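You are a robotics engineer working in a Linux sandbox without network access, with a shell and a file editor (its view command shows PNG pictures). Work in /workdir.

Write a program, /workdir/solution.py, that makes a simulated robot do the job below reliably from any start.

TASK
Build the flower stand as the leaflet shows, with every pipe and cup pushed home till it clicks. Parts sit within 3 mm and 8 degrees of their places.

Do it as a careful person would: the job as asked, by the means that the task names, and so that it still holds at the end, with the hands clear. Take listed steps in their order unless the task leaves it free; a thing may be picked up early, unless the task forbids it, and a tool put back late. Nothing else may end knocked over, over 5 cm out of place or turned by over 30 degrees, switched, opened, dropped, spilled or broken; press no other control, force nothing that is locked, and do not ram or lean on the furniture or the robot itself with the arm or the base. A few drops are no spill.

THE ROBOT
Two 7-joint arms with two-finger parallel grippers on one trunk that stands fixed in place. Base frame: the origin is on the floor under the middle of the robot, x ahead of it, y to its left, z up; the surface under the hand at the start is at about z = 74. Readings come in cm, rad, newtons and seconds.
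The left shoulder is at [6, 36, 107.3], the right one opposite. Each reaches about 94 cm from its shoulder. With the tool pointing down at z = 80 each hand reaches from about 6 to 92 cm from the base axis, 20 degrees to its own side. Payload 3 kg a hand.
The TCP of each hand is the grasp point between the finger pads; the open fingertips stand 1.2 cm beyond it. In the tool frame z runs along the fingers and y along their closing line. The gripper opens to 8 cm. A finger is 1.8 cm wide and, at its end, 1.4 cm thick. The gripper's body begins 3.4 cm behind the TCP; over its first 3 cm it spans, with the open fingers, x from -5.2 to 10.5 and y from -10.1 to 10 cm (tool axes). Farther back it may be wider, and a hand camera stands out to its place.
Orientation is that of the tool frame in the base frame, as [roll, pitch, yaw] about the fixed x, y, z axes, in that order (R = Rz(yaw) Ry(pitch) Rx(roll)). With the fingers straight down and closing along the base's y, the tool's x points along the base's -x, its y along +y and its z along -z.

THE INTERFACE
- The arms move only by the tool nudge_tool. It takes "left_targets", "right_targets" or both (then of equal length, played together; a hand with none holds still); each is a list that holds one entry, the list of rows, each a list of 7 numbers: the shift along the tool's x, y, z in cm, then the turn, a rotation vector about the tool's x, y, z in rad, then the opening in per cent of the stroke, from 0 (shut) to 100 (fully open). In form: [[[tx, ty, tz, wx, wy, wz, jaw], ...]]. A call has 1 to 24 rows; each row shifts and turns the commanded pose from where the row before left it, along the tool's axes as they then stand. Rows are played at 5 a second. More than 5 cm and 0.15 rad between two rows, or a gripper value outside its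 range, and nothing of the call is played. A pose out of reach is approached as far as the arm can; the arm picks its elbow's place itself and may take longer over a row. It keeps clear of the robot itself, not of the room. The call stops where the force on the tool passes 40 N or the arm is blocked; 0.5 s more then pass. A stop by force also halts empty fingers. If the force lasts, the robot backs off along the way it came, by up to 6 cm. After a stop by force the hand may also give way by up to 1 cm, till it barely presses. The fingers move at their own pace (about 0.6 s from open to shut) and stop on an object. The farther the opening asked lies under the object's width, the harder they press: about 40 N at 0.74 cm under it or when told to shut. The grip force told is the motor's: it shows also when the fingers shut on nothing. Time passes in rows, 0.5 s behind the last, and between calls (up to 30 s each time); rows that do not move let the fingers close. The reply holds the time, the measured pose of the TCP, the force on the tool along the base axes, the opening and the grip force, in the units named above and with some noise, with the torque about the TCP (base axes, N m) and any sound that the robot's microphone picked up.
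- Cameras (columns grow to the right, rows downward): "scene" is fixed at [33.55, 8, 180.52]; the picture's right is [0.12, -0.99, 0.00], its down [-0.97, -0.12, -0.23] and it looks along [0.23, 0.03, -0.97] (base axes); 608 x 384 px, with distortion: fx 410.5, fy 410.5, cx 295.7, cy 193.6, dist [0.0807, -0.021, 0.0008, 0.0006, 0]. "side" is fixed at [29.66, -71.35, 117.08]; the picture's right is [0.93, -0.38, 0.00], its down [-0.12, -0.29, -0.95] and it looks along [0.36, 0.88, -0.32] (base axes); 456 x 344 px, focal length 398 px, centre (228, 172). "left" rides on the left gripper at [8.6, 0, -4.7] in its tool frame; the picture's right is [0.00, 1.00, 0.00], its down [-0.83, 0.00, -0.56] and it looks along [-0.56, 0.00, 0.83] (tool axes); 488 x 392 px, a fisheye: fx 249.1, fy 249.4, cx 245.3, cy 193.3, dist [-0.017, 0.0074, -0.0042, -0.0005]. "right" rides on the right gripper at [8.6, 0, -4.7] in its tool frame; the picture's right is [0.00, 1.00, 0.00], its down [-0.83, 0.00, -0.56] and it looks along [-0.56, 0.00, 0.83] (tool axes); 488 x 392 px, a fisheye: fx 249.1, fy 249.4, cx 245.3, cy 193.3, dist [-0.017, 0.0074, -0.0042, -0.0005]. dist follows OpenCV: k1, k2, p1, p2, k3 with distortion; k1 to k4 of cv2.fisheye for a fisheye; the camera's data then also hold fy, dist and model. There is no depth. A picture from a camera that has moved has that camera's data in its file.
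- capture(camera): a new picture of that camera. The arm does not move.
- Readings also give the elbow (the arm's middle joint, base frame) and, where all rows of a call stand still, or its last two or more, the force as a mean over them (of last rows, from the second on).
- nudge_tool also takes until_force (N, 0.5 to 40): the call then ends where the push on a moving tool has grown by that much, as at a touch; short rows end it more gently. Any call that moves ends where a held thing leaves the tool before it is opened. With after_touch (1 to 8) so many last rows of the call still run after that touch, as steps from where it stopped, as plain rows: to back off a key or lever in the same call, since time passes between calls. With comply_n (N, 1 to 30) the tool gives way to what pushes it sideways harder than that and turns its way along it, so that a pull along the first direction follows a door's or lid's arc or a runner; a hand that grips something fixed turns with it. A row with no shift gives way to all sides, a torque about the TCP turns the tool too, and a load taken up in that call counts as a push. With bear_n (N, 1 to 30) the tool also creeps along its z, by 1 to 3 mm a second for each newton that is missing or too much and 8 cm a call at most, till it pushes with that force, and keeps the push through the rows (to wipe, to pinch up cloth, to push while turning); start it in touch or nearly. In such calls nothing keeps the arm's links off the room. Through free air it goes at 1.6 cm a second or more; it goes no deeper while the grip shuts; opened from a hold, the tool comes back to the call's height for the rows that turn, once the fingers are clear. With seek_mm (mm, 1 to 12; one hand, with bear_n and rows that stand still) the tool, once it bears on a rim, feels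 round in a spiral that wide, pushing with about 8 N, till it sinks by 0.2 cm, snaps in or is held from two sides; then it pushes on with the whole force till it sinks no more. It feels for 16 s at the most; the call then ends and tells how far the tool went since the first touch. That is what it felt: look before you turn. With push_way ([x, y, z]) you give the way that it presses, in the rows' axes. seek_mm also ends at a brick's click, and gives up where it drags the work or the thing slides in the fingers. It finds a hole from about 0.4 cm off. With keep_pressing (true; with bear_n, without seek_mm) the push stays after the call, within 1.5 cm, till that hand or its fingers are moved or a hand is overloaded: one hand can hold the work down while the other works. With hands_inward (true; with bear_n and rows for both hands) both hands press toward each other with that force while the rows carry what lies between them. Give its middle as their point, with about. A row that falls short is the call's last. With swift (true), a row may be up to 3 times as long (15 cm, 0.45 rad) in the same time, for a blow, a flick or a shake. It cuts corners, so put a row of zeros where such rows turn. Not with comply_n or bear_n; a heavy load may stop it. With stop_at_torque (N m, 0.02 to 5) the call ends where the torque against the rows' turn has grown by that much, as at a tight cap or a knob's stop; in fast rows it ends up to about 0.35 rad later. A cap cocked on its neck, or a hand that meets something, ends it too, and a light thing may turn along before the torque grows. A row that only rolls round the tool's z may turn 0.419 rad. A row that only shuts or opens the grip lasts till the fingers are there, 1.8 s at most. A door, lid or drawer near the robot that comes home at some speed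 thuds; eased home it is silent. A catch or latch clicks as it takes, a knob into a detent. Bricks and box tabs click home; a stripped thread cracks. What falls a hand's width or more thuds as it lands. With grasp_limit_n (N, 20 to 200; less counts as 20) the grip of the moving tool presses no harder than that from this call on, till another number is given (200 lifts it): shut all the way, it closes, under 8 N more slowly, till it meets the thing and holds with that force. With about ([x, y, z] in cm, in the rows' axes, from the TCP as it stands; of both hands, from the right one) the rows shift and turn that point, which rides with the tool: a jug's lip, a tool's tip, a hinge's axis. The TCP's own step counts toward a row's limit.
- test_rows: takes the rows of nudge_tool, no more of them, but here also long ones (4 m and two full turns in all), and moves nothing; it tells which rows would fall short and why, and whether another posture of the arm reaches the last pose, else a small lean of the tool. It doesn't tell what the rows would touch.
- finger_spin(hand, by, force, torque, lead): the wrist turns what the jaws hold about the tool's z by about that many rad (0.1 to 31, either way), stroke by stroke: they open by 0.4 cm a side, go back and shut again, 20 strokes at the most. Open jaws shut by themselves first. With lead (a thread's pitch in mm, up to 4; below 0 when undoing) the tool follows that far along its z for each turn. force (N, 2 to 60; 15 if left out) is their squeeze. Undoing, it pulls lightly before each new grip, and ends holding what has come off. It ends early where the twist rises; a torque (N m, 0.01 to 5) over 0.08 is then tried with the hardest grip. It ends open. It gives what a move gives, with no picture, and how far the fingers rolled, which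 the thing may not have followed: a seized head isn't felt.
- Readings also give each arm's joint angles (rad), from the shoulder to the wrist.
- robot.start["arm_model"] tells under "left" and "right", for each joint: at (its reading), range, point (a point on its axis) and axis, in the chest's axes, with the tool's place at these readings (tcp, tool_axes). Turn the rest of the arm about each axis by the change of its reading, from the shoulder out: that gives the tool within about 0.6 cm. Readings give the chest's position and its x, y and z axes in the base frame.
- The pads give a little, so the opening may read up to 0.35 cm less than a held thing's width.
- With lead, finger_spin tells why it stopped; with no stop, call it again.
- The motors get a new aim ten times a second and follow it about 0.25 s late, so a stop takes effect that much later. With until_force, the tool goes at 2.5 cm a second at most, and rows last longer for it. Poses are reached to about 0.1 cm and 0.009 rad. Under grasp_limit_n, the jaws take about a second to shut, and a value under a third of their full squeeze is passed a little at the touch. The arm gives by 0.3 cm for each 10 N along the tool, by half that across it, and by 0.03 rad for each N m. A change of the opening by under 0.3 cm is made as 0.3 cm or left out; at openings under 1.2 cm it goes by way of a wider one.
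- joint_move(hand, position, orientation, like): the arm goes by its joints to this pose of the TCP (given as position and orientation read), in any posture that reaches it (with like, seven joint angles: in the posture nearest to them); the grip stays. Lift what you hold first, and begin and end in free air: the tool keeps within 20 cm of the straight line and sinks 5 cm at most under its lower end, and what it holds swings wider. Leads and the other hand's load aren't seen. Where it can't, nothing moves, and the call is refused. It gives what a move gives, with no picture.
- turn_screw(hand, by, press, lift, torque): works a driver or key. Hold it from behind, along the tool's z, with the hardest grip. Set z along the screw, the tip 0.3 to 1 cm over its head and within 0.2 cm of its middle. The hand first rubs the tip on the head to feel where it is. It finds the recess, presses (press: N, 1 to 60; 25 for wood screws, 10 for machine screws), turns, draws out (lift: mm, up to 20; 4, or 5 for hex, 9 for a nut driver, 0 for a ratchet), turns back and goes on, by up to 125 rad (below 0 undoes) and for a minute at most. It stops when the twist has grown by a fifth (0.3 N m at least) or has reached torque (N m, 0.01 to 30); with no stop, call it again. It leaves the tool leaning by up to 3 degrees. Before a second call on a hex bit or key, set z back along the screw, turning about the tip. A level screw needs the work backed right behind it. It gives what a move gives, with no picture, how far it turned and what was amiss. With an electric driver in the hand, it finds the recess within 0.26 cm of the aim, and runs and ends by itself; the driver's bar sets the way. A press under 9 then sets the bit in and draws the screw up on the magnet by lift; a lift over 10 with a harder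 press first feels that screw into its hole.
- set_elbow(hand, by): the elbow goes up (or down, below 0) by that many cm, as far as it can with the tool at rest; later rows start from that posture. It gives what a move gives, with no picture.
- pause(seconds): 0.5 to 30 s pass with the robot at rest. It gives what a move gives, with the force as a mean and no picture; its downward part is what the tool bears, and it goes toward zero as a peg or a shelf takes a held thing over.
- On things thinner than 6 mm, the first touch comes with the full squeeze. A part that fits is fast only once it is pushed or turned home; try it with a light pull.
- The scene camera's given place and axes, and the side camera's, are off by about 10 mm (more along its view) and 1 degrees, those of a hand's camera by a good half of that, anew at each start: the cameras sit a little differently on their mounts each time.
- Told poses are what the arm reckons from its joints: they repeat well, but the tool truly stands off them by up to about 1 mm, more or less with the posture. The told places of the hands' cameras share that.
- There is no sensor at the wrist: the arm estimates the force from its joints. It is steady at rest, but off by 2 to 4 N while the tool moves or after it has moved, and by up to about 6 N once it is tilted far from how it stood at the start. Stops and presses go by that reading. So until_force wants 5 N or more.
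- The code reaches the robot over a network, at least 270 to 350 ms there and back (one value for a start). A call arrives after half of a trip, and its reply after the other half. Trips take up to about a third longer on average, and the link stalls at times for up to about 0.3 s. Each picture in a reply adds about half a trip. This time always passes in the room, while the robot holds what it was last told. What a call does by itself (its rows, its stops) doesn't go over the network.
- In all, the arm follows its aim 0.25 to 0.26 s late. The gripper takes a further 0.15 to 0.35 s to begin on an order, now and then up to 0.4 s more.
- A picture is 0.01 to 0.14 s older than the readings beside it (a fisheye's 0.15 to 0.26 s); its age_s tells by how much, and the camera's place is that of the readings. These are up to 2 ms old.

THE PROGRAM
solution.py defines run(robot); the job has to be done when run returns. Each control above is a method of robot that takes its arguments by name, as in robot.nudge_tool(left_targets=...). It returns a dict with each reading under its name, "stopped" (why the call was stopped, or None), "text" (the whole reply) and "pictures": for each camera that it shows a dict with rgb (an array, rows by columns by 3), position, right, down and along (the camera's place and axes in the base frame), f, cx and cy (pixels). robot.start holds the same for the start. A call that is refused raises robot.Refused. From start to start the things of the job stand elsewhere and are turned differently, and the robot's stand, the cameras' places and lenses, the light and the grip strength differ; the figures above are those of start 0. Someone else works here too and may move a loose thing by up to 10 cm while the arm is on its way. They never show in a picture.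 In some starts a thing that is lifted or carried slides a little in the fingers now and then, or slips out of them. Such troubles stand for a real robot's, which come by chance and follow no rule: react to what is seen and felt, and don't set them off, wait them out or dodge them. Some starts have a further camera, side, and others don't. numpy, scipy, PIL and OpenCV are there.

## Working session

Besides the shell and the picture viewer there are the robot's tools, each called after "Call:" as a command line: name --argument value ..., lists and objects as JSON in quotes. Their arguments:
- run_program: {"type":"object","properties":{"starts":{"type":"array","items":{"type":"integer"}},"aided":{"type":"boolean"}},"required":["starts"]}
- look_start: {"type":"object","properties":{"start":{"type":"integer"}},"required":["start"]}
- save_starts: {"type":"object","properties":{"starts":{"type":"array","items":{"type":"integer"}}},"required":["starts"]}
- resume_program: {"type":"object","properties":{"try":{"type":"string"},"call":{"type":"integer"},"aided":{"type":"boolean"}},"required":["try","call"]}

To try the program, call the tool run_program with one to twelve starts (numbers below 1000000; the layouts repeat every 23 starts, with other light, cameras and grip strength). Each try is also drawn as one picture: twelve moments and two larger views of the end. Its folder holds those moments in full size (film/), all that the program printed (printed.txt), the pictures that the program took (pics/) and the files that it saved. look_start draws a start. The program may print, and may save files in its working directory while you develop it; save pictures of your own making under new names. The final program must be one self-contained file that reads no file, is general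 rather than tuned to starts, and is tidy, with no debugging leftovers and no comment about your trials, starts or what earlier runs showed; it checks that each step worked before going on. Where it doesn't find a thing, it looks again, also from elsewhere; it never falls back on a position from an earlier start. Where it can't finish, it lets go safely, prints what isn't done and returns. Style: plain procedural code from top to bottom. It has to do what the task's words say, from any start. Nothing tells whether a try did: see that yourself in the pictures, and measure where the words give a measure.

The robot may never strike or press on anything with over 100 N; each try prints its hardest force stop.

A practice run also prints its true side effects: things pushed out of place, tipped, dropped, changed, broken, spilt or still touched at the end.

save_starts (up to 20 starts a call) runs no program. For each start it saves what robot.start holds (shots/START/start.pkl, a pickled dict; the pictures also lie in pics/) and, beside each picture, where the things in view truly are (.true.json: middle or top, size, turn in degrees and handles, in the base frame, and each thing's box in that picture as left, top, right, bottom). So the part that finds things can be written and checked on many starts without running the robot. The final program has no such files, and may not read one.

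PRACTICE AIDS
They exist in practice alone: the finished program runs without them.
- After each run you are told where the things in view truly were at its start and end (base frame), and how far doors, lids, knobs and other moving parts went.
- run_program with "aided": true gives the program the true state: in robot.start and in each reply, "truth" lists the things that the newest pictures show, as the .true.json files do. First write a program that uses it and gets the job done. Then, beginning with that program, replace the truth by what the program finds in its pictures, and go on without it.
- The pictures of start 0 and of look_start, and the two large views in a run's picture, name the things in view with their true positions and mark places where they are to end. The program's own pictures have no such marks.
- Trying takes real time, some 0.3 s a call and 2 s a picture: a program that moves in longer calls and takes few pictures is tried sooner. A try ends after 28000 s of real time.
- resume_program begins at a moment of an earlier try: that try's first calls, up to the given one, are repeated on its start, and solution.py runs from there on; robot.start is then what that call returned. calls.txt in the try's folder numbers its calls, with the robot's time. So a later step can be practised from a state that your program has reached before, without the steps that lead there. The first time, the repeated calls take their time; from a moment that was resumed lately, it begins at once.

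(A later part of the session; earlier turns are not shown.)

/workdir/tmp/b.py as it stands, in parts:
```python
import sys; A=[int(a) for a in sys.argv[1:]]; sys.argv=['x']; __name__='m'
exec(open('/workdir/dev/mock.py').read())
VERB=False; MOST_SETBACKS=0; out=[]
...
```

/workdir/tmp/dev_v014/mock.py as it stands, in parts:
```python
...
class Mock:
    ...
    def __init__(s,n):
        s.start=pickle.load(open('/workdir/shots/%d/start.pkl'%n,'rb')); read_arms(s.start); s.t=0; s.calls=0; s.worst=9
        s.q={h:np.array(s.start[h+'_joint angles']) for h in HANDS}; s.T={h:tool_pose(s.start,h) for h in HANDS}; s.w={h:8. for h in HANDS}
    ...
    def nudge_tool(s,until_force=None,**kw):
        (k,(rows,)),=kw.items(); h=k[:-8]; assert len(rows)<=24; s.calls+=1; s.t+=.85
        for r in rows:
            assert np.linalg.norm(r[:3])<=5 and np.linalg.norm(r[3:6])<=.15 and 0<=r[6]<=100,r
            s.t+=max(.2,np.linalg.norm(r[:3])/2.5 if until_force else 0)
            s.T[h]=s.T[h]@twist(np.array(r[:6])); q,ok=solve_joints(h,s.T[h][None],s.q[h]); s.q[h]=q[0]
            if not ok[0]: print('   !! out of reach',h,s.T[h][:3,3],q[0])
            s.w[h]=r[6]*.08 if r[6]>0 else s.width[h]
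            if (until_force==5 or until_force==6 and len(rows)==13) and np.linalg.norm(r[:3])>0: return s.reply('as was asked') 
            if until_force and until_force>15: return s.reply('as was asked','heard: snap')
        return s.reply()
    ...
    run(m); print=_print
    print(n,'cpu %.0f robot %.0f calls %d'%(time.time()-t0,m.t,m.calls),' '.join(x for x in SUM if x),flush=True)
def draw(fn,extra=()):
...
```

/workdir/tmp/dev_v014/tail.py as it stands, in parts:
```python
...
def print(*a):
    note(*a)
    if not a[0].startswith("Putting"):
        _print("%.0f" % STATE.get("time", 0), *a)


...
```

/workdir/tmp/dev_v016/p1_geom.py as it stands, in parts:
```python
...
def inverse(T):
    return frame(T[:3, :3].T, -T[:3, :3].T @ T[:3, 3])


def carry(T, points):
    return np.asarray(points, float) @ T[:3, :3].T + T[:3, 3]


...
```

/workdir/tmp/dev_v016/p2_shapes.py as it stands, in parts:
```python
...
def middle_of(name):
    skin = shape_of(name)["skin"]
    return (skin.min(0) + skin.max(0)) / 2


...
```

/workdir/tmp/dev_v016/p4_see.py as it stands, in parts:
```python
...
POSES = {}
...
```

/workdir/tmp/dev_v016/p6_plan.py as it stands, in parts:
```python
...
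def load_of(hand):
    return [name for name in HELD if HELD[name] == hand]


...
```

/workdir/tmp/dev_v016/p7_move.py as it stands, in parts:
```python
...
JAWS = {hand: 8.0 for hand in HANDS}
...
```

Call:
run_program --starts '[207,213,214,215,217,220,221,222,226,211,219,208]' --aided true

```text
start 207: the program ran to its end; ended at 918 s after 428 calls; force stops 0; side effects: none; picture: runs/016_start207/film.png
truly, at the start (base frame, cm): five-way pipe hub middle [65.7, 13.4, 77.7], turned -105.0 degrees; iron ring weight middle [79.3, 11.6, 75.9], turned -102.0 degrees; stand leg middle [54.0, 36.6, 76.6], turned 0.0 degrees; stand leg middle [60.2, 36.6, 76.6], turned 0.0 degrees; stand leg middle [66.4, 36.6, 76.6], turned 0.0 degrees; stand leg middle [72.6, 36.6, 76.6], turned 0.0 degrees; grey upright pipe middle [67.7, 4.2, 76.1], turned 49.0 degrees; pipe fork middle [81.8, -17.9, 78.9], turned -168.0 degrees; long thick riser middle [57.4, 5.4, 76.1], turned -22.0 degrees; short thin riser middle [50.1, -4.0, 75.9], turned -127.0 degrees; wide flower cup middle [55.0, 18.6, 77.5], turned 46.0 degrees; narrow flower cup middle [67.6, -4.0, 76.4], turned 174.0 degrees; drilled wooden block middle [66.0, -17.0, 75.7], turned -90.0 degrees; notched wooden rest middle [63.3, 33.2, 75.6], turned -90.0 degrees; pipe work board middle [66.0, 10.0, 74.4], turned -90.0 degrees
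truly, at the end (base frame, cm): five-way pipe hub middle [66.3, 9.9, 77.7], turned -179.0 degrees; iron ring weight middle [66.4, 10.0, 79.1], turned -112.0 degrees; stand leg middle [66.4, 2.2, 76.6], turned -179.0 degrees; stand leg middle [74.0, 10.0, 76.6], turned -89.0 degrees; stand leg middle [58.6, 9.8, 76.6], turned 91.0 degrees; stand leg middle [66.2, 17.6, 76.6], turned 1.0 degrees; grey upright pipe middle [66.3, 9.9, 83.4], turned -45.0 degrees; pipe fork middle [66.4, 9.9, 90.3], turned -178.0 degrees; long thick riser middle [71.8, 10.1, 97.4], turned 50.0 degrees; short thin riser middle [60.8, 9.8, 95.8], turned -147.0 degrees; wide flower cup middle [71.8, 10.1, 103.1], turned 62.0 degrees; narrow flower cup middle [60.8, 9.8, 99.9], turned 96.0 degrees; notched wooden rest middle [63.4, 33.2, 75.6], turned -90.0 degrees
918 The flower stand is built.
real 2089 cpu 170

start 213: the program ran to its end; ended at 884 s after 435 calls; force stops 0; side effects: none; picture: runs/016_start213/film.png
truly, at the start (base frame, cm): five-way pipe hub middle [54.6, 15.2, 77.7], turned -79.0 degrees; iron ring weight middle [79.5, 25.0, 75.9], turned 90.0 degrees; stand leg middle [54.0, 26.6, 76.6], turned 0.0 degrees; stand leg middle [60.2, 26.6, 76.6], turned 0.0 degrees; stand leg middle [66.4, 26.6, 76.6], turned 0.0 degrees; stand leg middle [72.6, 26.6, 76.6], turned 0.0 degrees; grey upright pipe middle [48.1, -3.7, 75.8], turned -124.0 degrees; pipe fork middle [83.1, -30.9, 76.3], turned -93.0 degrees; long thick riser middle [51.5, -23.7, 76.1], turned -17.0 degrees; short thin riser middle [62.9, -39.7, 75.0], turned -103.0 degrees; wide flower cup middle [67.3, 2.7, 77.5], turned 117.0 degrees; narrow flower cup middle [67.7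, -15.2, 76.4], turned -126.0 degrees; notched wooden rest middle [63.3, 23.2, 75.6], turned -90.0 degrees; drilled wooden block middle [66.0, -27.0, 75.7], turned -90.0 degrees; pipe work board middle [66.0, 0.0, 74.4], turned -90.0 degrees
truly, at the end (base frame, cm): five-way pipe hub middle [70.1, 5.0, 77.7], turned 151.0 degrees; iron ring weight middle [70.2, 5.0, 79.1], turned 58.0 degrees; stand leg middle [76.9, 1.2, 76.6], turned -119.0 degrees; stand leg middle [66.4, -1.8, 76.6], turned 151.0 degrees; stand leg middle [63.4, 8.8, 76.6], turned 61.0 degrees; stand leg middle [73.9, 11.7, 76.6], turned -24.0 degrees; grey upright pipe middle [70.1, 5.0, 83.4], turned -176.0 degrees; pipe fork middle [70.2, 4.9, 90.3], turned 151.0 degrees; long thick riser middle [74.9, 2.3, 97.4], turned -154.0 degrees; short thin riser middle [65.3, 7.7, 95.8], turned -110.0 degrees; wide flower cup middle [74.9, 2.3, 103.1], turned 149.0 degrees; narrow flower cup middle [65.3, 7.7, 99.9], turned 120.0 degrees
666 Pushing the short riser into the open.
884 The flower stand is built.
real 2037 cpu 152

start 214: the program ran to its end; ended at 865 s after 409 calls; force stops 0; side effects: none; picture: runs/016_start214/film.png
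truly, at the start (base frame, cm): five-way pipe hub middle [55.3, -8.0, 77.7], turned -90.0 degrees; iron ring weight middle [71.9, 8.6, 75.9], turned 83.0 degrees; stand leg middle [49.0, 26.6, 76.6], turned 0.0 degrees; stand leg middle [55.2, 26.6, 76.6], turned 0.0 degrees; stand leg middle [61.4, 26.6, 76.6], turned 0.0 degrees; stand leg middle [67.6, 26.6, 76.6], turned 0.0 degrees; grey upright pipe middle [62.5, -7.2, 76.1], turned -13.0 degrees; pipe fork middle [79.4, -29.7, 75.8], turned -84.0 degrees; long thick riser middle [47.4, -38.4, 75.8], turned -15.0 degrees; short thin riser middle [47.5, -3.0, 75.9], turned -124.0 degrees; wide flower cup middle [61.9, -43.4, 76.6], turned 102.0 degrees; narrow flower cup middle [45.6, -15.5, 76.4], turned -17.0 degrees; notched wooden rest middle [58.3, 23.2, 75.6], turned -90.0 degrees; drilled wooden block middle [61.0, -27.0, 75.7], turned -90.0 degrees; pipe work board middle [61.0, 0.0, 74.4], turned -90.0 degrees
truly, at the end (base frame, cm): five-way pipe hub middle [63.0, 2.0, 77.7], turned -180.0 degrees; iron ring weight middle [63.1, 2.1, 79.1], turned 132.0 degrees; stand leg middle [70.8, 2.1, 76.6], turned -89.0 degrees; stand leg middle [63.1, -5.7, 76.6], turned -180.0 degrees; stand leg middle [55.3, 2.0, 76.6], turned 90.0 degrees; stand leg middle [63.0, 9.8, 76.6], turned 1.0 degrees; grey upright pipe middle [63.0, 2.0, 83.4], turned -29.0 degrees; pipe fork middle [63.1, 2.0, 90.3], turned -180.0 degrees; long thick riser middle [68.5, 2.1, 97.4], turned -169.0 degrees; short thin riser middle [57.5, 2.0, 95.8], turned -161.0 degrees; wide flower cup middle [68.6, 2.1, 103.1], turned 71.0 degrees; narrow flower cup middle [57.6, 2.0, 99.9], turned 20.0 degrees; red lead middle [71.7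, -54.5, 74.3]; white lead middle [71.7, -69.5, 74.3]; drilled wooden block middle [61.0, -27.0, 75.7], turned -90.0 degrees
865 The flower stand is built.
real 1975 cpu 153

start 215: the program ran to its end; ended at 1001 s after 467 calls; force stops 0; side effects: none; picture: runs/016_start215/film.png
truly, at the start (base frame, cm): five-way pipe hub middle [62.2, 7.8, 77.7], turned 16.0 degrees; iron ring weight middle [76.3, 16.9, 75.9], turned -149.0 degrees; stand leg middle [54.0, 31.6, 76.6], turned 0.0 degrees; stand leg middle [60.2, 31.6, 76.6], turned 0.0 degrees; stand leg middle [66.4, 31.6, 76.6], turned 0.0 degrees; stand leg middle [72.6, 31.6, 76.6], turned 0.0 degrees; grey upright pipe middle [70.9, -37.8, 75.2], turned -94.0 degrees; pipe fork middle [76.8, 0.1, 76.3], turned -43.0 degrees; long thick riser middle [53.8, -35.5, 75.7], turned 9.0 degrees; short thin riser middle [55.8, -8.0, 75.9], turned 135.0 degrees; wide flower cup middle [52.0, 6.9, 77.5], turned 84.0 degrees; narrow flower cup middle [59.8, -37.7, 75.5], turned 93.0 degrees; notched wooden rest middle [63.3, 28.2, 75.6], turned -90.0 degrees; drilled wooden block middle [66.0, -22.0, 75.7], turned -90.0 degrees; pipe work board middle [66.0, 5.0, 74.4], turned -90.0 degrees; flower stand leaflet middle [98.5, 11.2, 87.3], turned -95.0 degrees
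truly, at the end (base frame, cm): five-way pipe hub middle [68.2, 5.9, 77.7], turned -90.0 degrees; iron ring weight middle [68.2, 5.9, 79.1], turned 55.0 degrees; stand leg middle [75.9, 5.9, 76.6], turned -90.0 degrees; stand leg middle [68.2, -1.8, 76.6], turned 180.0 degrees; stand leg middle [60.5, 5.9, 76.6], turned 90.0 degrees; stand leg middle [68.2, 13.6, 76.6], turned 0.0 degrees; grey upright pipe middle [68.2, 5.9, 83.4], turned 154.0 degrees; pipe fork middle [68.3, 5.9, 90.3], turned 180.0 degrees; long thick riser middle [73.7, 5.9, 97.4], turned -93.0 degrees; short thin riser middle [62.7, 5.9, 95.8], turned 108.0 degrees; wide flower cup middle [73.7, 5.9, 103.1], turned -64.0 degrees; narrow flower cup middle [62.7, 5.9, 99.9], turned 151.0 degrees
189 Setback: the ring is not where it was.
1001 The flower stand is built.
real 2182 cpu 172

start 217: the program ran to its end; ended at 881 s after 412 calls; force stops 0; side effects: none; picture: runs/016_start217/film.png
truly, at the start (base frame, cm): five-way pipe hub middle [46.6, 23.7, 77.7], turned 92.0 degrees; iron ring weight middle [74.1, 9.7, 75.9], turned 157.0 degrees; stand leg middle [49.0, 36.6, 76.6], turned 0.0 degrees; stand leg middle [55.2, 36.6, 76.6], turned 0.0 degrees; stand leg middle [61.4, 36.6, 76.6], turned 0.0 degrees; stand leg middle [67.6, 36.6, 76.6], turned 0.0 degrees; grey upright pipe middle [61.3, 16.8, 76.1], turned -33.0 degrees; pipe fork middle [79.1, -17.6, 75.9], turned -99.0 degrees; long thick riser middle [52.6, -2.5, 76.1], turned -78.0 degrees; short thin riser middle [41.3, -22.6, 75.5], turned 129.0 degrees; wide flower cup middle [61.5, -2.6, 77.5], turned 8.0 degrees; narrow flower cup middle [66.9, -32.1, 75.5], turned 146.0 degrees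; notched wooden rest middle [58.3, 33.2, 75.6], turned -90.0 degrees; drilled wooden block middle [61.0, -17.0, 75.7], turned -90.0 degrees; pipe work board middle [61.0, 10.0, 74.4], turned -90.0 degrees
truly, at the end (base frame, cm): five-way pipe hub middle [63.0, 12.9, 77.7], turned 0.0 degrees; iron ring weight middle [63.0, 12.8, 79.1], turned 40.0 degrees; stand leg middle [70.7, 12.8, 76.6], turned -90.0 degrees; stand leg middle [63.0, 5.1, 76.6], turned 180.0 degrees; stand leg middle [55.3, 12.9, 76.6], turned 90.0 degrees; stand leg middle [63.0, 20.6, 76.6], turned 0.0 degrees; grey upright pipe middle [63.0, 12.9, 83.4], turned -52.0 degrees; pipe fork middle [63.0, 13.0, 90.3], turned -89.0 degrees; long thick riser middle [62.9, 18.4, 97.4], turned 22.0 degrees; short thin riser middle [63.1, 7.4, 95.8], turned -177.0 degrees; wide flower cup middle [62.9, 18.4, 103.1], turned 9.0 degrees; narrow flower cup middle [63.1, 7.4, 99.9], turned -179.0 degrees; notched wooden rest middle [58.3, 33.2, 75.6], turned -90.0 degrees; white lead middle [71.7, -59.5, 74.3]; red lead middle [71.7, -44.5, 74.3]
881 The flower stand is built.
real 2024 cpu 171

start 220: the program ran to its end; ended at 1028 s after 480 calls; force stops 0; side effects: none; picture: runs/016_start220/film.png
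truly, at the start (base frame, cm): five-way pipe hub middle [65.0, 2.2, 77.7], turned 120.0 degrees; iron ring weight middle [78.6, -0.5, 75.9], turned 0.0 degrees; stand leg middle [54.0, 16.6, 76.6], turned 0.0 degrees; stand leg middle [60.2, 16.6, 76.6], turned 0.0 degrees; stand leg middle [66.4, 16.6, 76.6], turned 0.0 degrees; stand leg middle [72.6, 16.6, 76.6], turned 0.0 degrees; grey upright pipe middle [57.1, -7.6, 76.1], turned -3.0 degrees; pipe fork middle [84.2, -34.4, 76.2], turned 36.0 degrees; long thick riser middle [63.2, -17.1, 76.1], turned -34.0 degrees; short thin riser middle [46.7, -28.0, 75.0], turned -170.0 degrees; wide flower cup middle [55.1, -20.3, 77.5], turned -66.0 degrees; narrow flower cup middle [48.1, -35.4, 76.0], turned -88.0 degrees; notched wooden rest middle [63.3, 13.2, 75.6], turned -90.0 degrees; drilled wooden block middle [66.0, -37.0, 75.7], turned -90.0 degrees; pipe work board middle [66.0, -10.0, 74.4], turned -90.0 degrees
truly, at the end (base frame, cm): five-way pipe hub middle [62.4, -10.0, 77.7], turned 0.0 degrees; iron ring weight middle [62.4, -10.1, 79.1], turned -30.0 degrees; stand leg middle [70.1, -10.0, 76.6], turned -90.0 degrees; stand leg middle [62.4, -17.7, 76.6], turned -180.0 degrees; stand leg middle [54.7, -10.1, 76.6], turned 90.0 degrees; stand leg middle [62.4, -2.3, 76.6], turned 0.0 degrees; grey upright pipe middle [62.4, -10.0, 83.4], turned -40.0 degrees; pipe fork middle [62.3, -10.0, 90.3], turned 1.0 degrees; long thick riser middle [56.9, -10.1, 97.4], turned 24.0 degrees; short thin riser middle [67.9, -9.9, 95.8], turned -105.0 degrees; wide flower cup middle [56.9, -10.1, 103.1], turned -34.0 degrees; narrow flower cup middle [67.9, -10.0, 99.9], turned -22.0 degrees; drilled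 wooden block middle [66.0, -37.0, 75.7], turned -90.0 degrees
644 Setback: the fork has moved.
1028 The flower stand is built.
real 2284 cpu 178

start 221: the program ran to its end; ended at 780 s after 359 calls; force stops 0; side effects: none; picture: runs/016_start221/film.png
truly, at the start (base frame, cm): five-way pipe hub middle [57.8, -0.6, 77.7], turned -124.0 degrees; iron ring weight middle [73.3, 7.5, 75.9], turned -165.0 degrees; stand leg middle [49.0, 21.6, 76.6], turned 0.0 degrees; stand leg middle [55.2, 21.6, 76.6], turned 0.0 degrees; stand leg middle [61.4, 21.6, 76.6], turned 0.0 degrees; stand leg middle [67.6, 21.6, 76.6], turned 0.0 degrees; grey upright pipe middle [46.0, 7.8, 76.1], turned -4.0 degrees; pipe fork middle [71.0, -30.9, 78.9], turned -90.0 degrees; long thick riser middle [44.1, -23.2, 75.9], turned 142.0 degrees; short thin riser middle [49.6, -10.3, 75.9], turned -82.0 degrees; wide flower cup middle [68.6, -46.4, 75.9], turned -147.0 degrees; narrow flower cup middle [48.9, -18.1, 76.4], turned 35.0 degrees; drilled wooden block middle [61.0, -32.0, 75.7], turned -90.0 degrees; notched wooden rest middle [58.3, 18.2, 75.6], turned -90.0 degrees; pipe work board middle [61.0, -5.0, 74.4], turned -90.0 degrees
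truly, at the end (base frame, cm): five-way pipe hub middle [65.2, -1.0, 77.7], turned 150.0 degrees; iron ring weight middle [65.2, -1.0, 79.1], turned 42.0 degrees; stand leg middle [71.9, -4.8, 76.6], turned -120.0 degrees; stand leg middle [61.4, -7.7, 76.6], turned 150.0 degrees; stand leg middle [58.5, 2.8, 76.6], turned 60.0 degrees; stand leg middle [69.0, 5.7, 76.6], turned -30.0 degrees; grey upright pipe middle [65.2, -1.0, 83.4], turned -37.0 degrees; pipe fork middle [65.1, -0.9, 90.3], turned -30.0 degrees; long thick riser middle [60.4, 1.7, 97.4], turned 41.0 degrees; short thin riser middle [70.0, -3.7, 95.8], turned 48.0 degrees; wide flower cup middle [60.4, 1.7, 103.1], turned -57.0 degrees; narrow flower cup middle [70.0, -3.7, 99.9], turned 180.0 degrees; drilled wooden block middle [61.0, -32.0, 75.7], turned -90.0 degrees; red lead middle [71.7, -59.5, 74.3]
780 The flower stand is built.
real 1841 cpu 150

start 222: the program ran to its end; ended at 846 s after 399 calls; force stops 0; side effects: none; picture: runs/016_start222/film.png
truly, at the start (base frame, cm): five-way pipe hub middle [65.8, -8.0, 77.7], turned -130.0 degrees; iron ring weight middle [82.1, -3.8, 75.9], turned -146.0 degrees; stand leg middle [59.0, 16.6, 76.6], turned 0.0 degrees; stand leg middle [65.2, 16.6, 76.6], turned 0.0 degrees; stand leg middle [71.4, 16.6, 76.6], turned 0.0 degrees; stand leg middle [77.6, 16.6, 76.6], turned 0.0 degrees; grey upright pipe middle [59.7, -16.6, 76.1], turned 64.0 degrees; pipe fork middle [80.4, -26.2, 78.9], turned 103.0 degrees; long thick riser middle [58.3, -50.6, 75.7], turned -25.0 degrees; short thin riser middle [54.1, -18.5, 75.7], turned -71.0 degrees; wide flower cup middle [79.9, -51.5, 75.9], turned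 -180.0 degrees; narrow flower cup middle [68.1, -24.3, 76.4], turned 153.0 degrees; notched wooden rest middle [68.3, 13.2, 75.6], turned -90.0 degrees; drilled wooden block middle [71.0, -37.0, 75.7], turned -90.0 degrees; pipe work board middle [71.0, -10.0, 74.4], turned -90.0 degrees
truly, at the end (base frame, cm): five-way pipe hub middle [72.9, -6.0, 77.7], turned 166.0 degrees; iron ring weight middle [72.9, -5.9, 79.1], turned -116.0 degrees; stand leg middle [80.4, -7.9, 76.6], turned -104.0 degrees; stand leg middle [71.0, -13.5, 76.6], turned 166.0 degrees; stand leg middle [65.4, -4.1, 76.6], turned 76.0 degrees; stand leg middle [74.8, 1.5, 76.6], turned -14.0 degrees; grey upright pipe middle [72.9, -6.0, 83.4], turned -133.0 degrees; pipe fork middle [73.0, -6.0, 90.3], turned 167.0 degrees; long thick riser middle [78.3, -7.2, 97.4], turned 173.0 degrees; short thin riser middle [67.6, -4.8, 95.8], turned 154.0 degrees; wide flower cup middle [78.3, -7.2, 103.1], turned -90.0 degrees; narrow flower cup middle [67.6, -4.8, 99.9], turned 147.0 degrees; drilled wooden block middle [71.0, -37.0, 75.7], turned -90.0 degrees
846 The flower stand is built.
real 2028 cpu 170

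start 226: the program ran to its end; ended at 925 s after 446 calls; force stops 0; side effects: none; picture: runs/016_start226/film.png
truly, at the start (base frame, cm): five-way pipe hub middle [68.0, 2.8, 77.7], turned -4.0 degrees; iron ring weight middle [78.9, -0.2, 75.9], turned -22.0 degrees; stand leg middle [59.0, 31.6, 76.6], turned 0.0 degrees; stand leg middle [65.2, 31.6, 76.6], turned 0.0 degrees; stand leg middle [71.4, 31.6, 76.6], turned 0.0 degrees; stand leg middle [77.6, 31.6, 76.6], turned 0.0 degrees; grey upright pipe middle [54.9, -5.3, 76.1], turned -65.0 degrees; pipe fork middle [87.1, -26.9, 78.9], turned 44.0 degrees; long thick riser middle [65.0, -9.2, 76.1], turned -24.0 degrees; short thin riser middle [69.4, -35.6, 75.0], turned -79.0 degrees; wide flower cup middle [57.2, -24.0, 77.5], turned -59.0 degrees; narrow flower cup middle [55.3, -13.2, 76.4], turned 165.0 degrees; notched wooden rest middle [68.3, 28.2, 75.6], turned -90.0 degrees; drilled wooden block middle [71.0, -22.0, 75.7], turned -90.0 degrees; pipe work board middle [71.0, 5.0, 74.4], turned -90.0 degrees
truly, at the end (base frame, cm): five-way pipe hub middle [70.9, 6.1, 77.7], turned -88.0 degrees; iron ring weight middle [71.0, 6.1, 79.1], turned 25.0 degrees; stand leg middle [78.6, 6.4, 76.6], turned -88.0 degrees; stand leg middle [71.2, -1.6, 76.6], turned -178.0 degrees; stand leg middle [70.6, 13.8, 76.6], turned 2.0 degrees; stand leg middle [63.2, 5.8, 76.6], turned 92.0 degrees; grey upright pipe middle [70.9, 6.1, 83.4], turned -106.0 degrees; pipe fork middle [70.9, 6.0, 90.3], turned 93.0 degrees; long thick riser middle [71.2, 0.6, 97.4], turned -54.0 degrees; short thin riser middle [70.6, 11.6, 95.8], turned 85.0 degrees; wide flower cup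 middle [71.2, 0.6, 103.1], turned -53.0 degrees; narrow flower cup middle [70.6, 11.5, 99.9], turned 87.0 degrees
197 Setback: the hub is not where it was.
925 The flower stand is built.
real 2162 cpu 192

start 211: the program ran to its end; ended at 1196 s after 576 calls; force stops 0; side effects: none; picture: runs/016_start211/film.png
truly, at the start (base frame, cm): five-way pipe hub middle [44.8, 3.5, 77.7], turned 3.0 degrees; iron ring weight middle [72.1, 12.0, 75.9], turned -108.0 degrees; stand leg middle [49.0, 31.6, 76.6], turned 0.0 degrees; stand leg middle [55.2, 31.6, 76.6], turned 0.0 degrees; stand leg middle [61.4, 31.6, 76.6], turned 0.0 degrees; stand leg middle [67.6, 31.6, 76.6], turned 0.0 degrees; grey upright pipe middle [58.2, -40.0, 75.2], turned 85.0 degrees; pipe fork middle [68.1, -6.0, 76.3], turned -21.0 degrees; long thick riser middle [47.8, -34.4, 75.8], turned -12.0 degrees; short thin riser middle [64.2, -37.2, 75.0], turned -110.0 degrees; wide flower cup middle [54.5, 4.9, 77.5], turned -123.0 degrees; narrow flower cup middle [64.8, 2.2, 76.4], turned -85.0 degrees; notched wooden rest middle [58.3, 28.2, 75.6], turned -90.0 degrees; drilled wooden block middle [61.0, -22.0, 75.7], turned -90.0 degrees; pipe work board middle [61.0, 5.0, 74.4], turned -90.0 degrees; flower stand leaflet middle [93.5, 0.7, 87.3], turned -95.0 degrees
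truly, at the end (base frame, cm): five-way pipe hub middle [61.8, 3.9, 77.7], turned -89.0 degrees; iron ring weight middle [61.8, 4.0, 79.1], turned -110.0 degrees; stand leg middle [69.5, 4.1, 76.6], turned -89.0 degrees; stand leg middle [61.9, -3.8, 76.6], turned -179.0 degrees; stand leg middle [54.1, 3.8, 76.6], turned 91.0 degrees; stand leg middle [61.7, 11.7, 76.6], turned 1.0 degrees; grey upright pipe middle [61.8, 3.9, 83.4], turned 81.0 degrees; pipe fork middle [61.7, 4.0, 90.3], turned -2.0 degrees; long thick riser middle [56.3, 4.1, 97.4], turned -34.0 degrees; short thin riser middle [67.3, 3.8, 95.8], turned 134.0 degrees; wide flower cup middle [56.2, 4.1, 103.1], turned 115.0 degrees; narrow flower cup middle [67.2, 3.8, 99.9], turned -116.0 degrees; red lead middle [71.7, -49.5, 74.3]; notched wooden rest middle [58.3, 28.2, 75.6], turned -90.0 degrees; white lead middle [71.7, -64.5, 74.3]
108 Setback: the right arm stopped in row 8 (right hand): the held thing left the tool; the commanded pose is now the measured one.
326 Setback: the fingers missed the ring.
412 Setback: the left arm stopped in row 9 (left hand): the held thing left the tool; the commanded pose is now the measured one.
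1196 The flower stand is built.
real 2480 cpu 234

start 219: the program ran to its end; ended at 558 s after 313 calls; force stops 0; side effects: stand hub on the floor; picture: runs/016_start219/film.png
truly, at the start (base frame, cm): five-way pipe hub middle [36.3, 9.7, 77.2], turned -81.0 degrees; iron ring weight middle [66.8, -3.9, 75.9], turned 15.0 degrees; stand leg middle [44.0, 31.6, 76.6], turned 0.0 degrees; stand leg middle [50.2, 31.6, 76.6], turned 0.0 degrees; stand leg middle [56.4, 31.6, 76.6], turned 0.0 degrees; stand leg middle [62.6, 31.6, 76.6], turned 0.0 degrees; grey upright pipe middle [53.8, 11.3, 76.1], turned -63.0 degrees; pipe fork middle [66.0, -20.9, 78.9], turned -90.0 degrees; long thick riser middle [39.1, 2.3, 75.9], turned -122.0 degrees; short thin riser middle [51.5, -36.9, 75.0], turned -105.0 degrees; wide flower cup middle [46.8, -10.3, 77.5], turned -75.0 degrees; narrow flower cup middle [53.7, 1.3, 76.4], turned 61.0 degrees; notched wooden rest middle [53.3, 28.2, 75.6], turned -90.0 degrees; drilled wooden block middle [56.0, -22.0, 75.7], turned -90.0 degrees; pipe work board middle [56.0, 5.0, 74.4], turned -90.0 degrees; flower stand leaflet middle [85.6, 2.5, 87.3], turned -87.0 degrees
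truly, at the end (base frame, cm): five-way pipe hub middle [28.2, 28.9, 2.8], turned 118.0 degrees; iron ring weight middle [53.0, 49.8, 75.0], turned -167.0 degrees; stand leg middle [44.0, 31.6, 76.6], turned 0.0 degrees; stand leg middle [50.2, 31.6, 76.6], turned 0.0 degrees; stand leg middle [56.4, 31.6, 76.6], turned 0.0 degrees; stand leg middle [62.6, 31.6, 76.6], turned 0.0 degrees; grey upright pipe middle [53.0, -19.0, 77.7], turned 45.0 degrees; pipe fork middle [66.0, -20.9, 78.9], turned -90.0 degrees; long thick riser middle [39.1, 2.3, 75.9], turned -122.0 degrees; short thin riser middle [51.5, -36.9, 75.0], turned -105.0 degrees; wide flower cup middle [46.8, -10.3, 77.5], turned -75.0 degrees; narrow flower cup middle [41.2, 20.0, 76.4], turned 30.0 degrees; red lead middle [66.7, -49.5, 74.3]; white lead middle [66.7, -64.5, 74.3]; notched wooden rest middle [53.3, 28.2, 75.6], turned -90.0 degrees
215 Setback: the right arm stopped in row 6 (right hand): the held thing left the tool; the commanded pose is now the measured one.
264 I do not see the hub.
264 Setback: the hub or the block is not in sight.
330 I do not see the hub.
330 Setback: the hub or the block is not in sight.
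402 I do not see the hub.
402 Setback: the hub or the block is not in sight.
466 I do not see the hub.
466 Setback: the hub or the block is not in sight.
537 I do not see the hub.
537 Setback: the hub or the block is not in sight.
558 Not done: leg 1, leg 2, leg 3, leg 4, upright, ring, fork, long riser, short riser, wide cup, narrow cup.
real 1327 cpu 192

start 208: the program ran to its end; ended at 833 s after 397 calls; force stops 0; side effects: none; picture: runs/016_start208/film.png
truly, at the start (base frame, cm): five-way pipe hub middle [52.7, -6.6, 77.7], turned -175.0 degrees; iron ring weight middle [72.2, 13.7, 75.9], turned -110.0 degrees; stand leg middle [54.0, 31.6, 76.6], turned 0.0 degrees; stand leg middle [60.2, 31.6, 76.6], turned 0.0 degrees; stand leg middle [66.4, 31.6, 76.6], turned 0.0 degrees; stand leg middle [72.6, 31.6, 76.6], turned 0.0 degrees; grey upright pipe middle [59.6, -9.0, 76.1], turned -179.0 degrees; pipe fork middle [80.2, -22.8, 78.9], turned -5.0 degrees; long thick riser middle [48.6, 5.4, 75.9], turned -118.0 degrees; short thin riser middle [66.0, -38.0, 75.0], turned -144.0 degrees; wide flower cup middle [51.5, 14.1, 77.5], turned 71.0 degrees; narrow flower cup middle [52.3, -40.1, 75.5], turned 158.0 degrees; notched wooden rest middle [63.3, 28.2, 75.6], turned -90.0 degrees; drilled wooden block middle [66.0, -22.0, 75.7], turned -90.0 degrees; pipe work board middle [66.0, 5.0, 74.4], turned -90.0 degrees; red lead middle [76.7, -49.5, 74.3]
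truly, at the end (base frame, cm): five-way pipe hub middle [69.8, 4.9, 77.7], turned 89.0 degrees; iron ring weight middle [69.8, 4.9, 79.1], turned 164.0 degrees; stand leg middle [77.5, 4.8, 76.6], turned -91.0 degrees; stand leg middle [69.7, -2.8, 76.6], turned 179.0 degrees; stand leg middle [62.0, 5.0, 76.6], turned 89.0 degrees; stand leg middle [69.8, 12.6, 76.6], turned -1.0 degrees; grey upright pipe middle [69.8, 4.9, 83.4], turned 168.0 degrees; pipe fork middle [69.7, 4.9, 90.3], turned -1.0 degrees; long thick riser middle [64.3, 5.0, 97.4], turned -153.0 degrees; short thin riser middle [75.3, 4.9, 95.8], turned -94.0 degrees; wide flower cup middle [64.3, 5.0, 103.1], turned 87.0 degrees; narrow flower cup middle [75.3, 4.9, 99.9], turned -171.0 degrees
833 The flower stand is built.
real 1870 cpu 157
```

```bash
cd /workdir; export OMP_NUM_THREADS=1; grep -v neighbour runs/016_start219/notes.txt | awk '$1>=180 && $1<=270' | cut -c1-240; awk '$1>=195 && $1<=225' runs/016_start219/moves.txt; grep -h -B1 "left the tool" runs/01[2-6]_*/notes.txt | grep -v Setback | grep -v "^--" | cut -c1-130 | uniq | head -80
```

```text
 180 v22 hold ring 0.69 [0.   0.   0.01] [ 0.01 -0.03  0.  ]
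 191 v22 pick hub right 0.4 [35.68  9.69 79.37] 15.7 [58.09  6.94 79.89] 0.0
 204 v23 confirm hub 0.62 [ 0.01 -0.01 -0.02]
 210 v24 confirm hub 0.65 [-0.   -0.02 -0.01]
 210 v24 pick correction hub [ 0.02 -0.03  0.05]
 213 v24   TEXT nudge_tool stopped in row 6 (right hand): the held thing left the tool; the commanded pose is now the measured one
 215 v24 Setback: the right arm stopped in row 6 (right hand): the held thing left the tool; the commanded pose is now the measured one.
 215 v24   TEXT nudge_tool heard: thud
 264 v36 again block 0.75 hub 0.05 leg 1 0.71 leg 2 0.69 leg 3 0.62 leg 4 0.65 wide cup 0.67 narrow cup 0.74 ring 0.83 upright 0.51 fork 0.58 long riser 0.54 short riser 0.54
 264 v36 found hub 0.19 [70.01 65.28 76.87] 15.37
 264 v36 I do not see the hub.
 264 v36 Setback: the hub or the block is not in sight.
196.6 l rows 9 uf None  p [41.91, 56.0, 104.05] F [2.0, -0.7, -1.3] w 7.17 q [-0.22 -0.39 -0.28  2.55 -0.13  0.97 -0.05]
202.6 r rows 24 uf None  p [42.41, 3.3, 88.9] F [1.1, -0.1, 0.5] w 4.09 q [ 0.52  0.24  0.32  2.33 -0.63  0.55 -1.3 ]
204.3 r rows 4 uf None  p [35.65, 9.7, 86.38] F [1.3, -0.7, 0.8] w 4.09 q [ 0.61  0.33  0.39  2.29 -0.76  0.52 -1.41]
209.9 r rows 16 uf 12  p [35.7, 9.62, 79.4] F [-0.2, -0.2, 1.8] w 4.09 q [ 0.68  0.5   0.29  2.23 -0.92  0.44 -1.27]
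213.3 r rows 2 uf None  p [35.7, 9.62, 79.4] F [-0.2, -0.3, 1.8] w 2.62 q [ 0.68  0.5   0.29  2.23 -0.92  0.44 -1.27]
215.2 r rows 6 uf None STOP p [35.67, 9.62, 86.32] F [1.2, 0.9, -1.0] w 0.0 q [ 0.59  0.33  0.41  2.28 -0.74  0.53 -1.44]
216.7 r rows 3 uf None  p [35.65, 9.64, 86.36] F [0.7, 0.7, -1.1] w 0.0 q [ 0.59  0.33  0.41  2.28 -0.74  0.53 -1.44]
218.4 r rows 2 uf None  p [35.65, 9.64, 86.36] F [0.7, 0.7, -1.1] w 1.01 q [ 0.59  0.33  0.41  2.28 -0.74  0.53 -1.44]
220.4 r rows 6 uf None  p [35.64, 9.61, 93.28] F [0.0, 0.1, 1.4] w 1.01 q [ 0.53  0.17  0.5   2.3  -0.53  0.63 -1.61]
  92 v16 hold upright 0.96 [0.61 0.04 0.02] [-0.04 -4.29  0.48]
  92 v16   TEXT nudge_tool stopped in row 4 (left hand): the held thing left the tool; the commanded pose is now the measured one
 518 v63 pick correction upright [-0.05  0.    0.04]
 522 v63   TEXT nudge_tool stopped in row 7 (left hand): the held thing left the tool; the commanded pose is now the measured one
 628 v81 pick correction ring [ 0.01 -0.    0.01]
 631 v81   TEXT nudge_tool stopped in row 5 (left hand): the held thing left the tool; the commanded pose is now the measured one
 501 v52 pick correction ring [-0.06 -0.01  0.1 ]
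 507 v52   TEXT nudge_tool heard: thud | stopped in row 4 (left hand): the held thing left the tool; the commanded pose is now the
 713 v76 pick correction long riser [ 0.09 -0.02 -0.02]
 719 v76   TEXT nudge_tool heard: thud | stopped in row 8 (left hand): the held thing left the tool; the commanded pose is now the
 101 v15 pick correction narrow cup [ 0.    0.01 -0.08]
 106 v15   TEXT nudge_tool stopped in row 5 (right hand): the held thing left the tool; the commanded pose is now the measured one
 100 v15 pick correction ring [ 0.05  0.05 -0.03]
 105 v15   TEXT nudge_tool stopped in row 8 (right hand): the held thing left the tool; the commanded pose is now the measured one
 584 v64 pick correction fork [ 0.03  0.04 -0.1 ]
 589 v64   TEXT nudge_tool stopped in row 4 (right hand): the held thing left the tool; the commanded pose is now the measured one
 151 v19 hold narrow cup 0.82 [-0.3  -0.   -0.01] [0.02 2.78 0.62]
 151 v19   TEXT nudge_tool stopped in row 4 (left hand): the held thing left the tool; the commanded pose is now the measured one
 826 v82 pick correction fork [ 0.07  0.   -0.06]
 831 v82   TEXT nudge_tool stopped in row 6 (right hand): the held thing left the tool; the commanded pose is now the measured one
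 194 v21 pick correction ring [0.04 0.07 0.03]
 201 v21   TEXT nudge_tool heard: thud | stopped in row 21 (left hand): the held thing left the tool; the commanded pose is now th
1331 v147 pick correction narrow cup [-0.04  0.04  0.09]
1338 v147   TEXT nudge_tool heard: thud | stopped in row 10 (right hand): the held thing left the tool; the commanded pose is now 
1150 v122 pick correction narrow cup [ 0.01 -0.01  0.02]
1155 v122   TEXT nudge_tool heard: thud | stopped in row 7 (right hand): the held thing left the tool; the commanded pose is now t
 188 v21 pick correction ring [-0.03  0.   -0.08]
 195 v21   TEXT nudge_tool heard: thud | stopped in row 7 (right hand): the held thing left the tool; the commanded pose is now th
  98 v15 pick correction wide cup [ 0.05 -0.02  0.07]
 105 v15   TEXT nudge_tool stopped in row 8 (right hand): the held thing left the tool; the commanded pose is now the measured one
 402 v52 pick correction ring [-0.   -0.03 -0.1 ]
 408 v52   TEXT nudge_tool stopped in row 9 (left hand): the held thing left the tool; the commanded pose is now the measured one
 210 v24 pick correction hub [ 0.02 -0.03  0.05]
 213 v24   TEXT nudge_tool stopped in row 6 (right hand): the held thing left the tool; the commanded pose is now the measured one
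```

View /workdir/runs/016_start219/film.png

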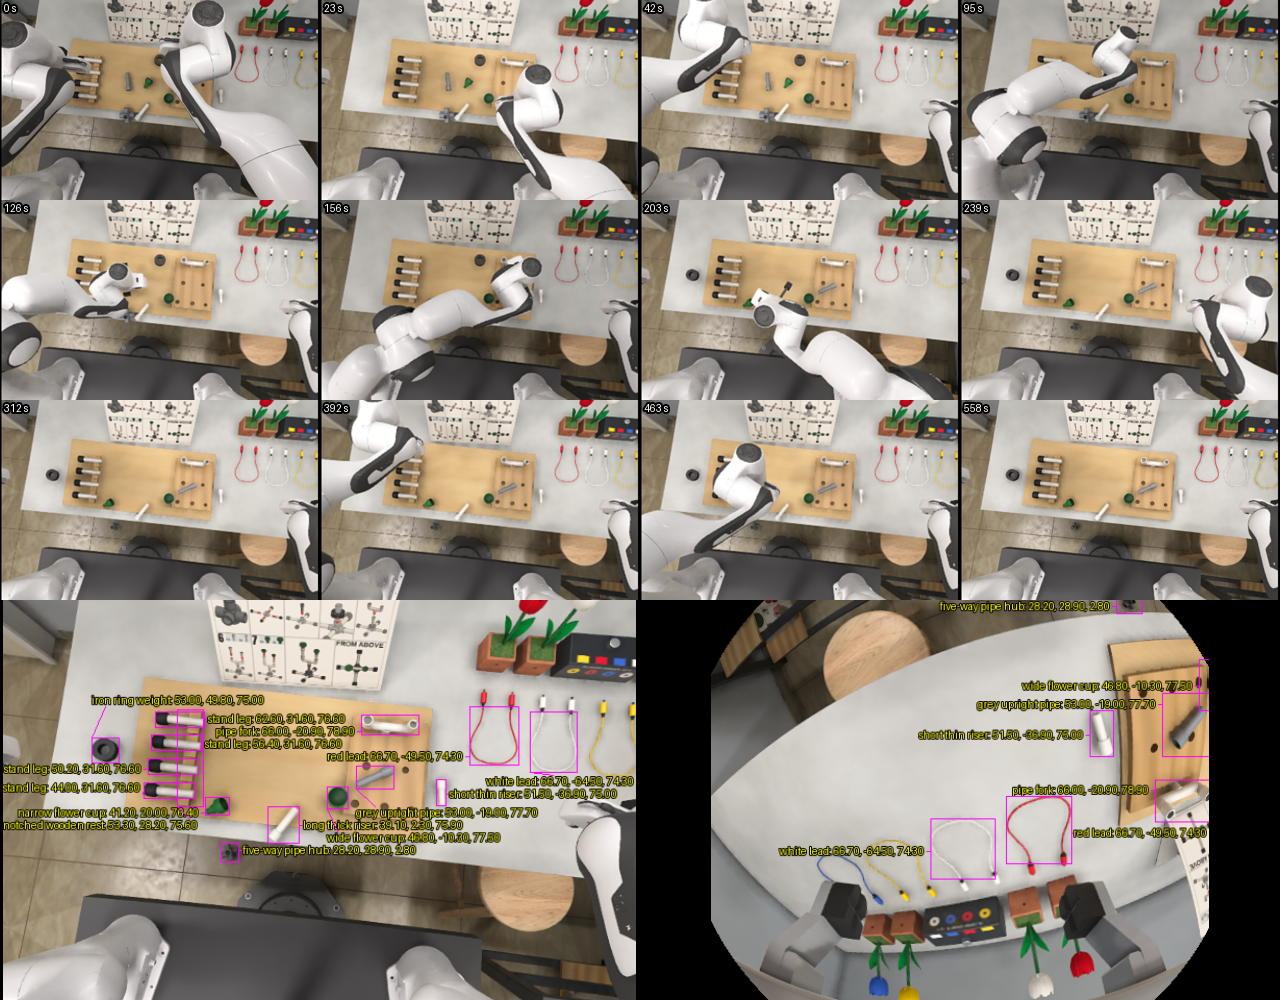

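```bash
cd /workdir; export OMP_NUM_THREADS=1; for s in 215 220 226 211; do echo == $s; grep -v neighbour runs/016_start$s/notes.txt | grep -B4 -A2 -E "Setback: the (ring|fork|hub|fingers)" | cut -c1-200; done; python3 tmp/st.py 016 | tail -30
```

```text
== 215
 158 v19 hold fork 0.68 [ 0.14 -0.18  0.01] [-0.2   1.03 -0.74]
 169 v19 Putting the ring aside.
 169 v19 pick ring left 3.34 [76.34 16.85 76.65] 2.4 [63.12 49.9  75.85] 0.0
 189 v20 confirm ring 0.16 [-0.07 -0.05  0.01]
 189 v20 Setback: the ring is not where it was.
 243 v32 again block 0.81 hub 0.58 leg 1 0.67 leg 2 0.64 leg 3 0.63 leg 4 0.58 wide cup 0.65 narrow cup 0.71 ring 0.04 upright 0.73 fork 0.68 long riser 0.66 short riser 0.63
 243 v32 found ring 0.81 [69.29 18.89 75.79] 0.41
== 220
 627 v58 pick fork right 6.31 [ 81.53 -39.8   77.48] 16.92 [63.06 19.55 77.15] 15.95
 640 v59 confirm fork 0.51 [-0.12  0.03  0.24]
 644 v60 confirm fork 0.59 [ 0.03 -0.12 -0.24]
 644 v60 pick correction fork [-0.01 11.1   0.65]
 644 v60 Setback: the fork has moved.
 692 v72 again block 0.76 hub 0.61 wide cup 0.68 narrow cup 0.66 fork 0.48 long riser 0.57 short riser 0.51
 692 v72 found fork 0.49 [ 84.27 -34.31  76.22] 95.04
== 226
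 174 v21 pick correction long riser [ 0.05 -0.04 -0.1 ]
 183 v22 hold long riser 0.82 [-0.04 -0.    0.01] [-0.    0.49  0.12]
 193 v22 pick hub right 0.94 [70.93  3.2  76.9 ] 12.33 [71.    3.17 77.46] 12.0
 197 v23 confirm hub 0.18 [-0.01  0.05  0.02]
 197 v23 Setback: the hub is not where it was.
 242 v35 again block 0.78 hub 0.05 leg 1 0.65 leg 2 0.65 leg 3 0.56 leg 4 0.61 wide cup 0.66 narrow cup 0.65 ring 0.80 upright 0.55 fork 0.51 long riser 0.64 short riser 0.49
 242 v35 found hub 0.55 [70.19 15.18 77.68] 0.23
== 211
 295 v36 pick ring right 3.98 [71.74 12.02 76.62] 15.22 [ 67.47 -15.84  78.31] 15.0
 318 v37 confirm ring 0.8 [-0.04 -0.15  0.  ]
 323 v38 confirm ring 0.52 [0.   0.   0.01]
 323 v38 pick correction ring [-0.01  0.06  0.02]
 326 v38 Setback: the fingers missed the ring.
 376 v50 again block 0.78 hub 0.57 leg 1 0.61 leg 2 0.63 leg 3 0.60 leg 4 0.60 wide cup 0.60 narrow cup 0.70 ring 0.06 upright 0.55 fork 0.53 long riser 0.61 short riser 0.54
 376 v50 found ring 0.76 [74.17 16.73 75.86] 1.01
leg 44 
upright 11 51:1 58:1 58:1 61:1 72:1 73:1 75:**3(222 v52) 85:1 88:1 93:1 96:**3(215 v65)
ring 11 9:1 11:1 11:1 11:1 11:1 12:1 12:1 12:1 13:1 13:1 13:1
fork 11 32:1 39:1 39:1 45:1 51:1 61:1 67:1 67:1 68:1 73:1 81:1
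long riser 11 55:1 55:1 55:1 55:1 57:1 58:1 59:1 69:1 73:1 73:**7(214 v64) 93:**2(215 v82)
short riser 11 60:1 63:1 67:1 73:1 74:1 74:1 84:1 84:1 85:1 88:1 88:1
wide cup 11 41:1 41:1 43:1 52:1 52:1 53:1 53:1 54:1 55:1 62:1 76:1
narrow cup 11 63:1 64:1 66:1 67:1 67:1 70:1 74:1 76:1 77:1 79:1 89:1
```

```bash
cd /workdir; export OMP_NUM_THREADS=1; python3 - <<'E'
p='/workdir/dev/mock.py'; s=open(p).read()
s=s.replace("            if not ok[0]: print(","            if load_of(h) and JAWS[h]==0: s.edge.setdefault((load_of(h)[0],len(SUM)),[]).append((carry(inverse(POSES['board']),carry(s.T[h]@POSES[load_of(h)[0]],middle_of(load_of(h)[0])))[0]+17.5,s.T[h][2,3]))\n            if not ok[0]: print(")
s=s.replace("s.calls=0;","s.calls=0; s.edge={};")
s=s.replace("    print(n,'cpu","    SUM.append('\\n     edge: '+'; '.join('%s from %.0f to %.0f least %.0f at6 %.0f top %.0f'%(k[0],e[0][0],e[-1][0],min(x for x,z in e),([x for x,z in e if z>e[0][1]+4]+[99])[0],max(z for x,z in e)) for k,e in m.edge.items() if min(x for x,z in e)<6))\n    print(n,'cpu")
open(p,'w').write(s)
E
(python3 dev/mock.py 0 2 4 6 8 10 12 14 > tmp/b1.txt & python3 dev/mock.py 1 3 5 7 9 11 13 15 > tmp/b2.txt; wait); grep -h edge tmp/b1.txt tmp/b2.txt
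```

```text
     edge: wide cup from 6 to 3 least 3 at6 7 top 87; leg 1 from 5 to 18 least 5 at6 6 top 84; short riser from 2 to 12 least 1 at6 2 top 108; wide cup from 3 to 23 least 3 at6 3 top 115
     edge: long riser from 5 to 9 least 5 at6 5 top 87; hub from 4 to 14 least 4 at6 4 top 87; leg 1 from 6 to 17 least 6 at6 6 top 85; short riser from 2 to 16 least 2 at6 2 top 118
     edge: wide cup from 11 to 3 least 3 at6 11 top 87; hub from 1 to 18 least 1 at6 1 top 87; leg 1 from 5 to 18 least 5 at6 5 top 85; long riser from 4 to 12 least 4 at6 4 top 108; wide cup from 3 to 12 least 3 at6 3 top 119
     edge: wide cup from 19 to 6 least 6 at6 19 top 87; leg 1 from 6 to 25 least 6 at6 6 top 88; upright from -0 to 22 least -0 at6 -0 top 101; long riser from 3 to 15 least 3 at6 3 top 86; wide cup from 6 to 26 least 6 at6 6 top 119
     edge: wide cup from 4 to 3 least 3 at6 4 top 86; leg 1 from 6 to 20 least 6 at6 6 top 85; long riser from 5 to 14 least 5 at6 5 top 104; wide cup from 3 to 14 least 3 at6 3 top 116
     edge: hub from 3 to 19 least 3 at6 3 top 87; leg 1 from 5 to 19 least 5 at6 5 top 85; short riser from -2 to 14 least -2 at6 -2 top 105
     edge: narrow cup from 15 to 6 least 6 at6 15 top 84; hub from -2 to 22 least -2 at6 -2 top 87; leg 1 from 5 to 21 least 5 at6 5 top 85; long riser from 1 to 22 least 1 at6 1 top 115; narrow cup from 6 to 22 least 6 at6 6 top 112
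     edge: leg 1 from 5 to 25 least 5 at6 5 top 86; upright from 2 to 22 least 2 at6 2 top 94; long riser from 1 to 17 least 1 at6 1 top 115; narrow cup from 5 to 26 least 5 at6 5 top 112
     edge: hub from 4 to 22 least 4 at6 4 top 87; leg 1 from 6 to 22 least 6 at6 6 top 85; long riser from 0 to 15 least 0 at6 0 top 90; wide cup from 3 to 16 least 3 at6 3 top 112; narrow cup from 4 to 27 least 4 at6 4 top 115
     edge: narrow cup from 19 to 2 least 2 at6 19 top 84; leg 1 from 5 to 18 least 5 at6 5 top 85; upright from -1 to 17 least -1 at6 -1 top 101; wide cup from 1 to 23 least 1 at6 1 top 115; narrow cup from 2 to 12 least 2 at6 2 top 116
     edge: leg 1 from 5 to 19 least 5 at6 5 top 85; long riser from 7 to 25 least 5 at6 7 top 116; narrow cup from -1 to 14 least -1 at6 -1 top 109
     edge: leg 1 from 5 to 19 least 5 at6 5 top 85; long riser from 4 to 25 least 4 at6 4 top 105; short riser from 4 to 14 least 4 at6 4 top 108; narrow cup from 2 to 14 least 2 at6 2 top 109
     edge: hub from 5 to 16 least 5 at6 5 top 87; leg 1 from 5 to 19 least 5 at6 5 top 86; upright from 2 to 16 least 2 at6 2 top 101
     edge: long riser from 16 to 2 least 2 at6 16 top 87; short riser from 4 to 23 least 4 at6 4 top 85; leg 1 from 5 to 14 least 5 at6 5 top 85; long riser from 2 to 19 least 2 at6 2 top 112
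     edge: leg 1 from 6 to 14 least 5 at6 6 top 85; short riser from -2 to 19 least -2 at6 -2 top 108; narrow cup from -0 to 19 least -0 at6 -0 top 122
     edge: leg 1 from 6 to 17 least 6 at6 6 top 85; long riser from 5 to 9 least 5 at6 5 top 108; short riser from 1 to 18 least 1 at6 1 top 125
```

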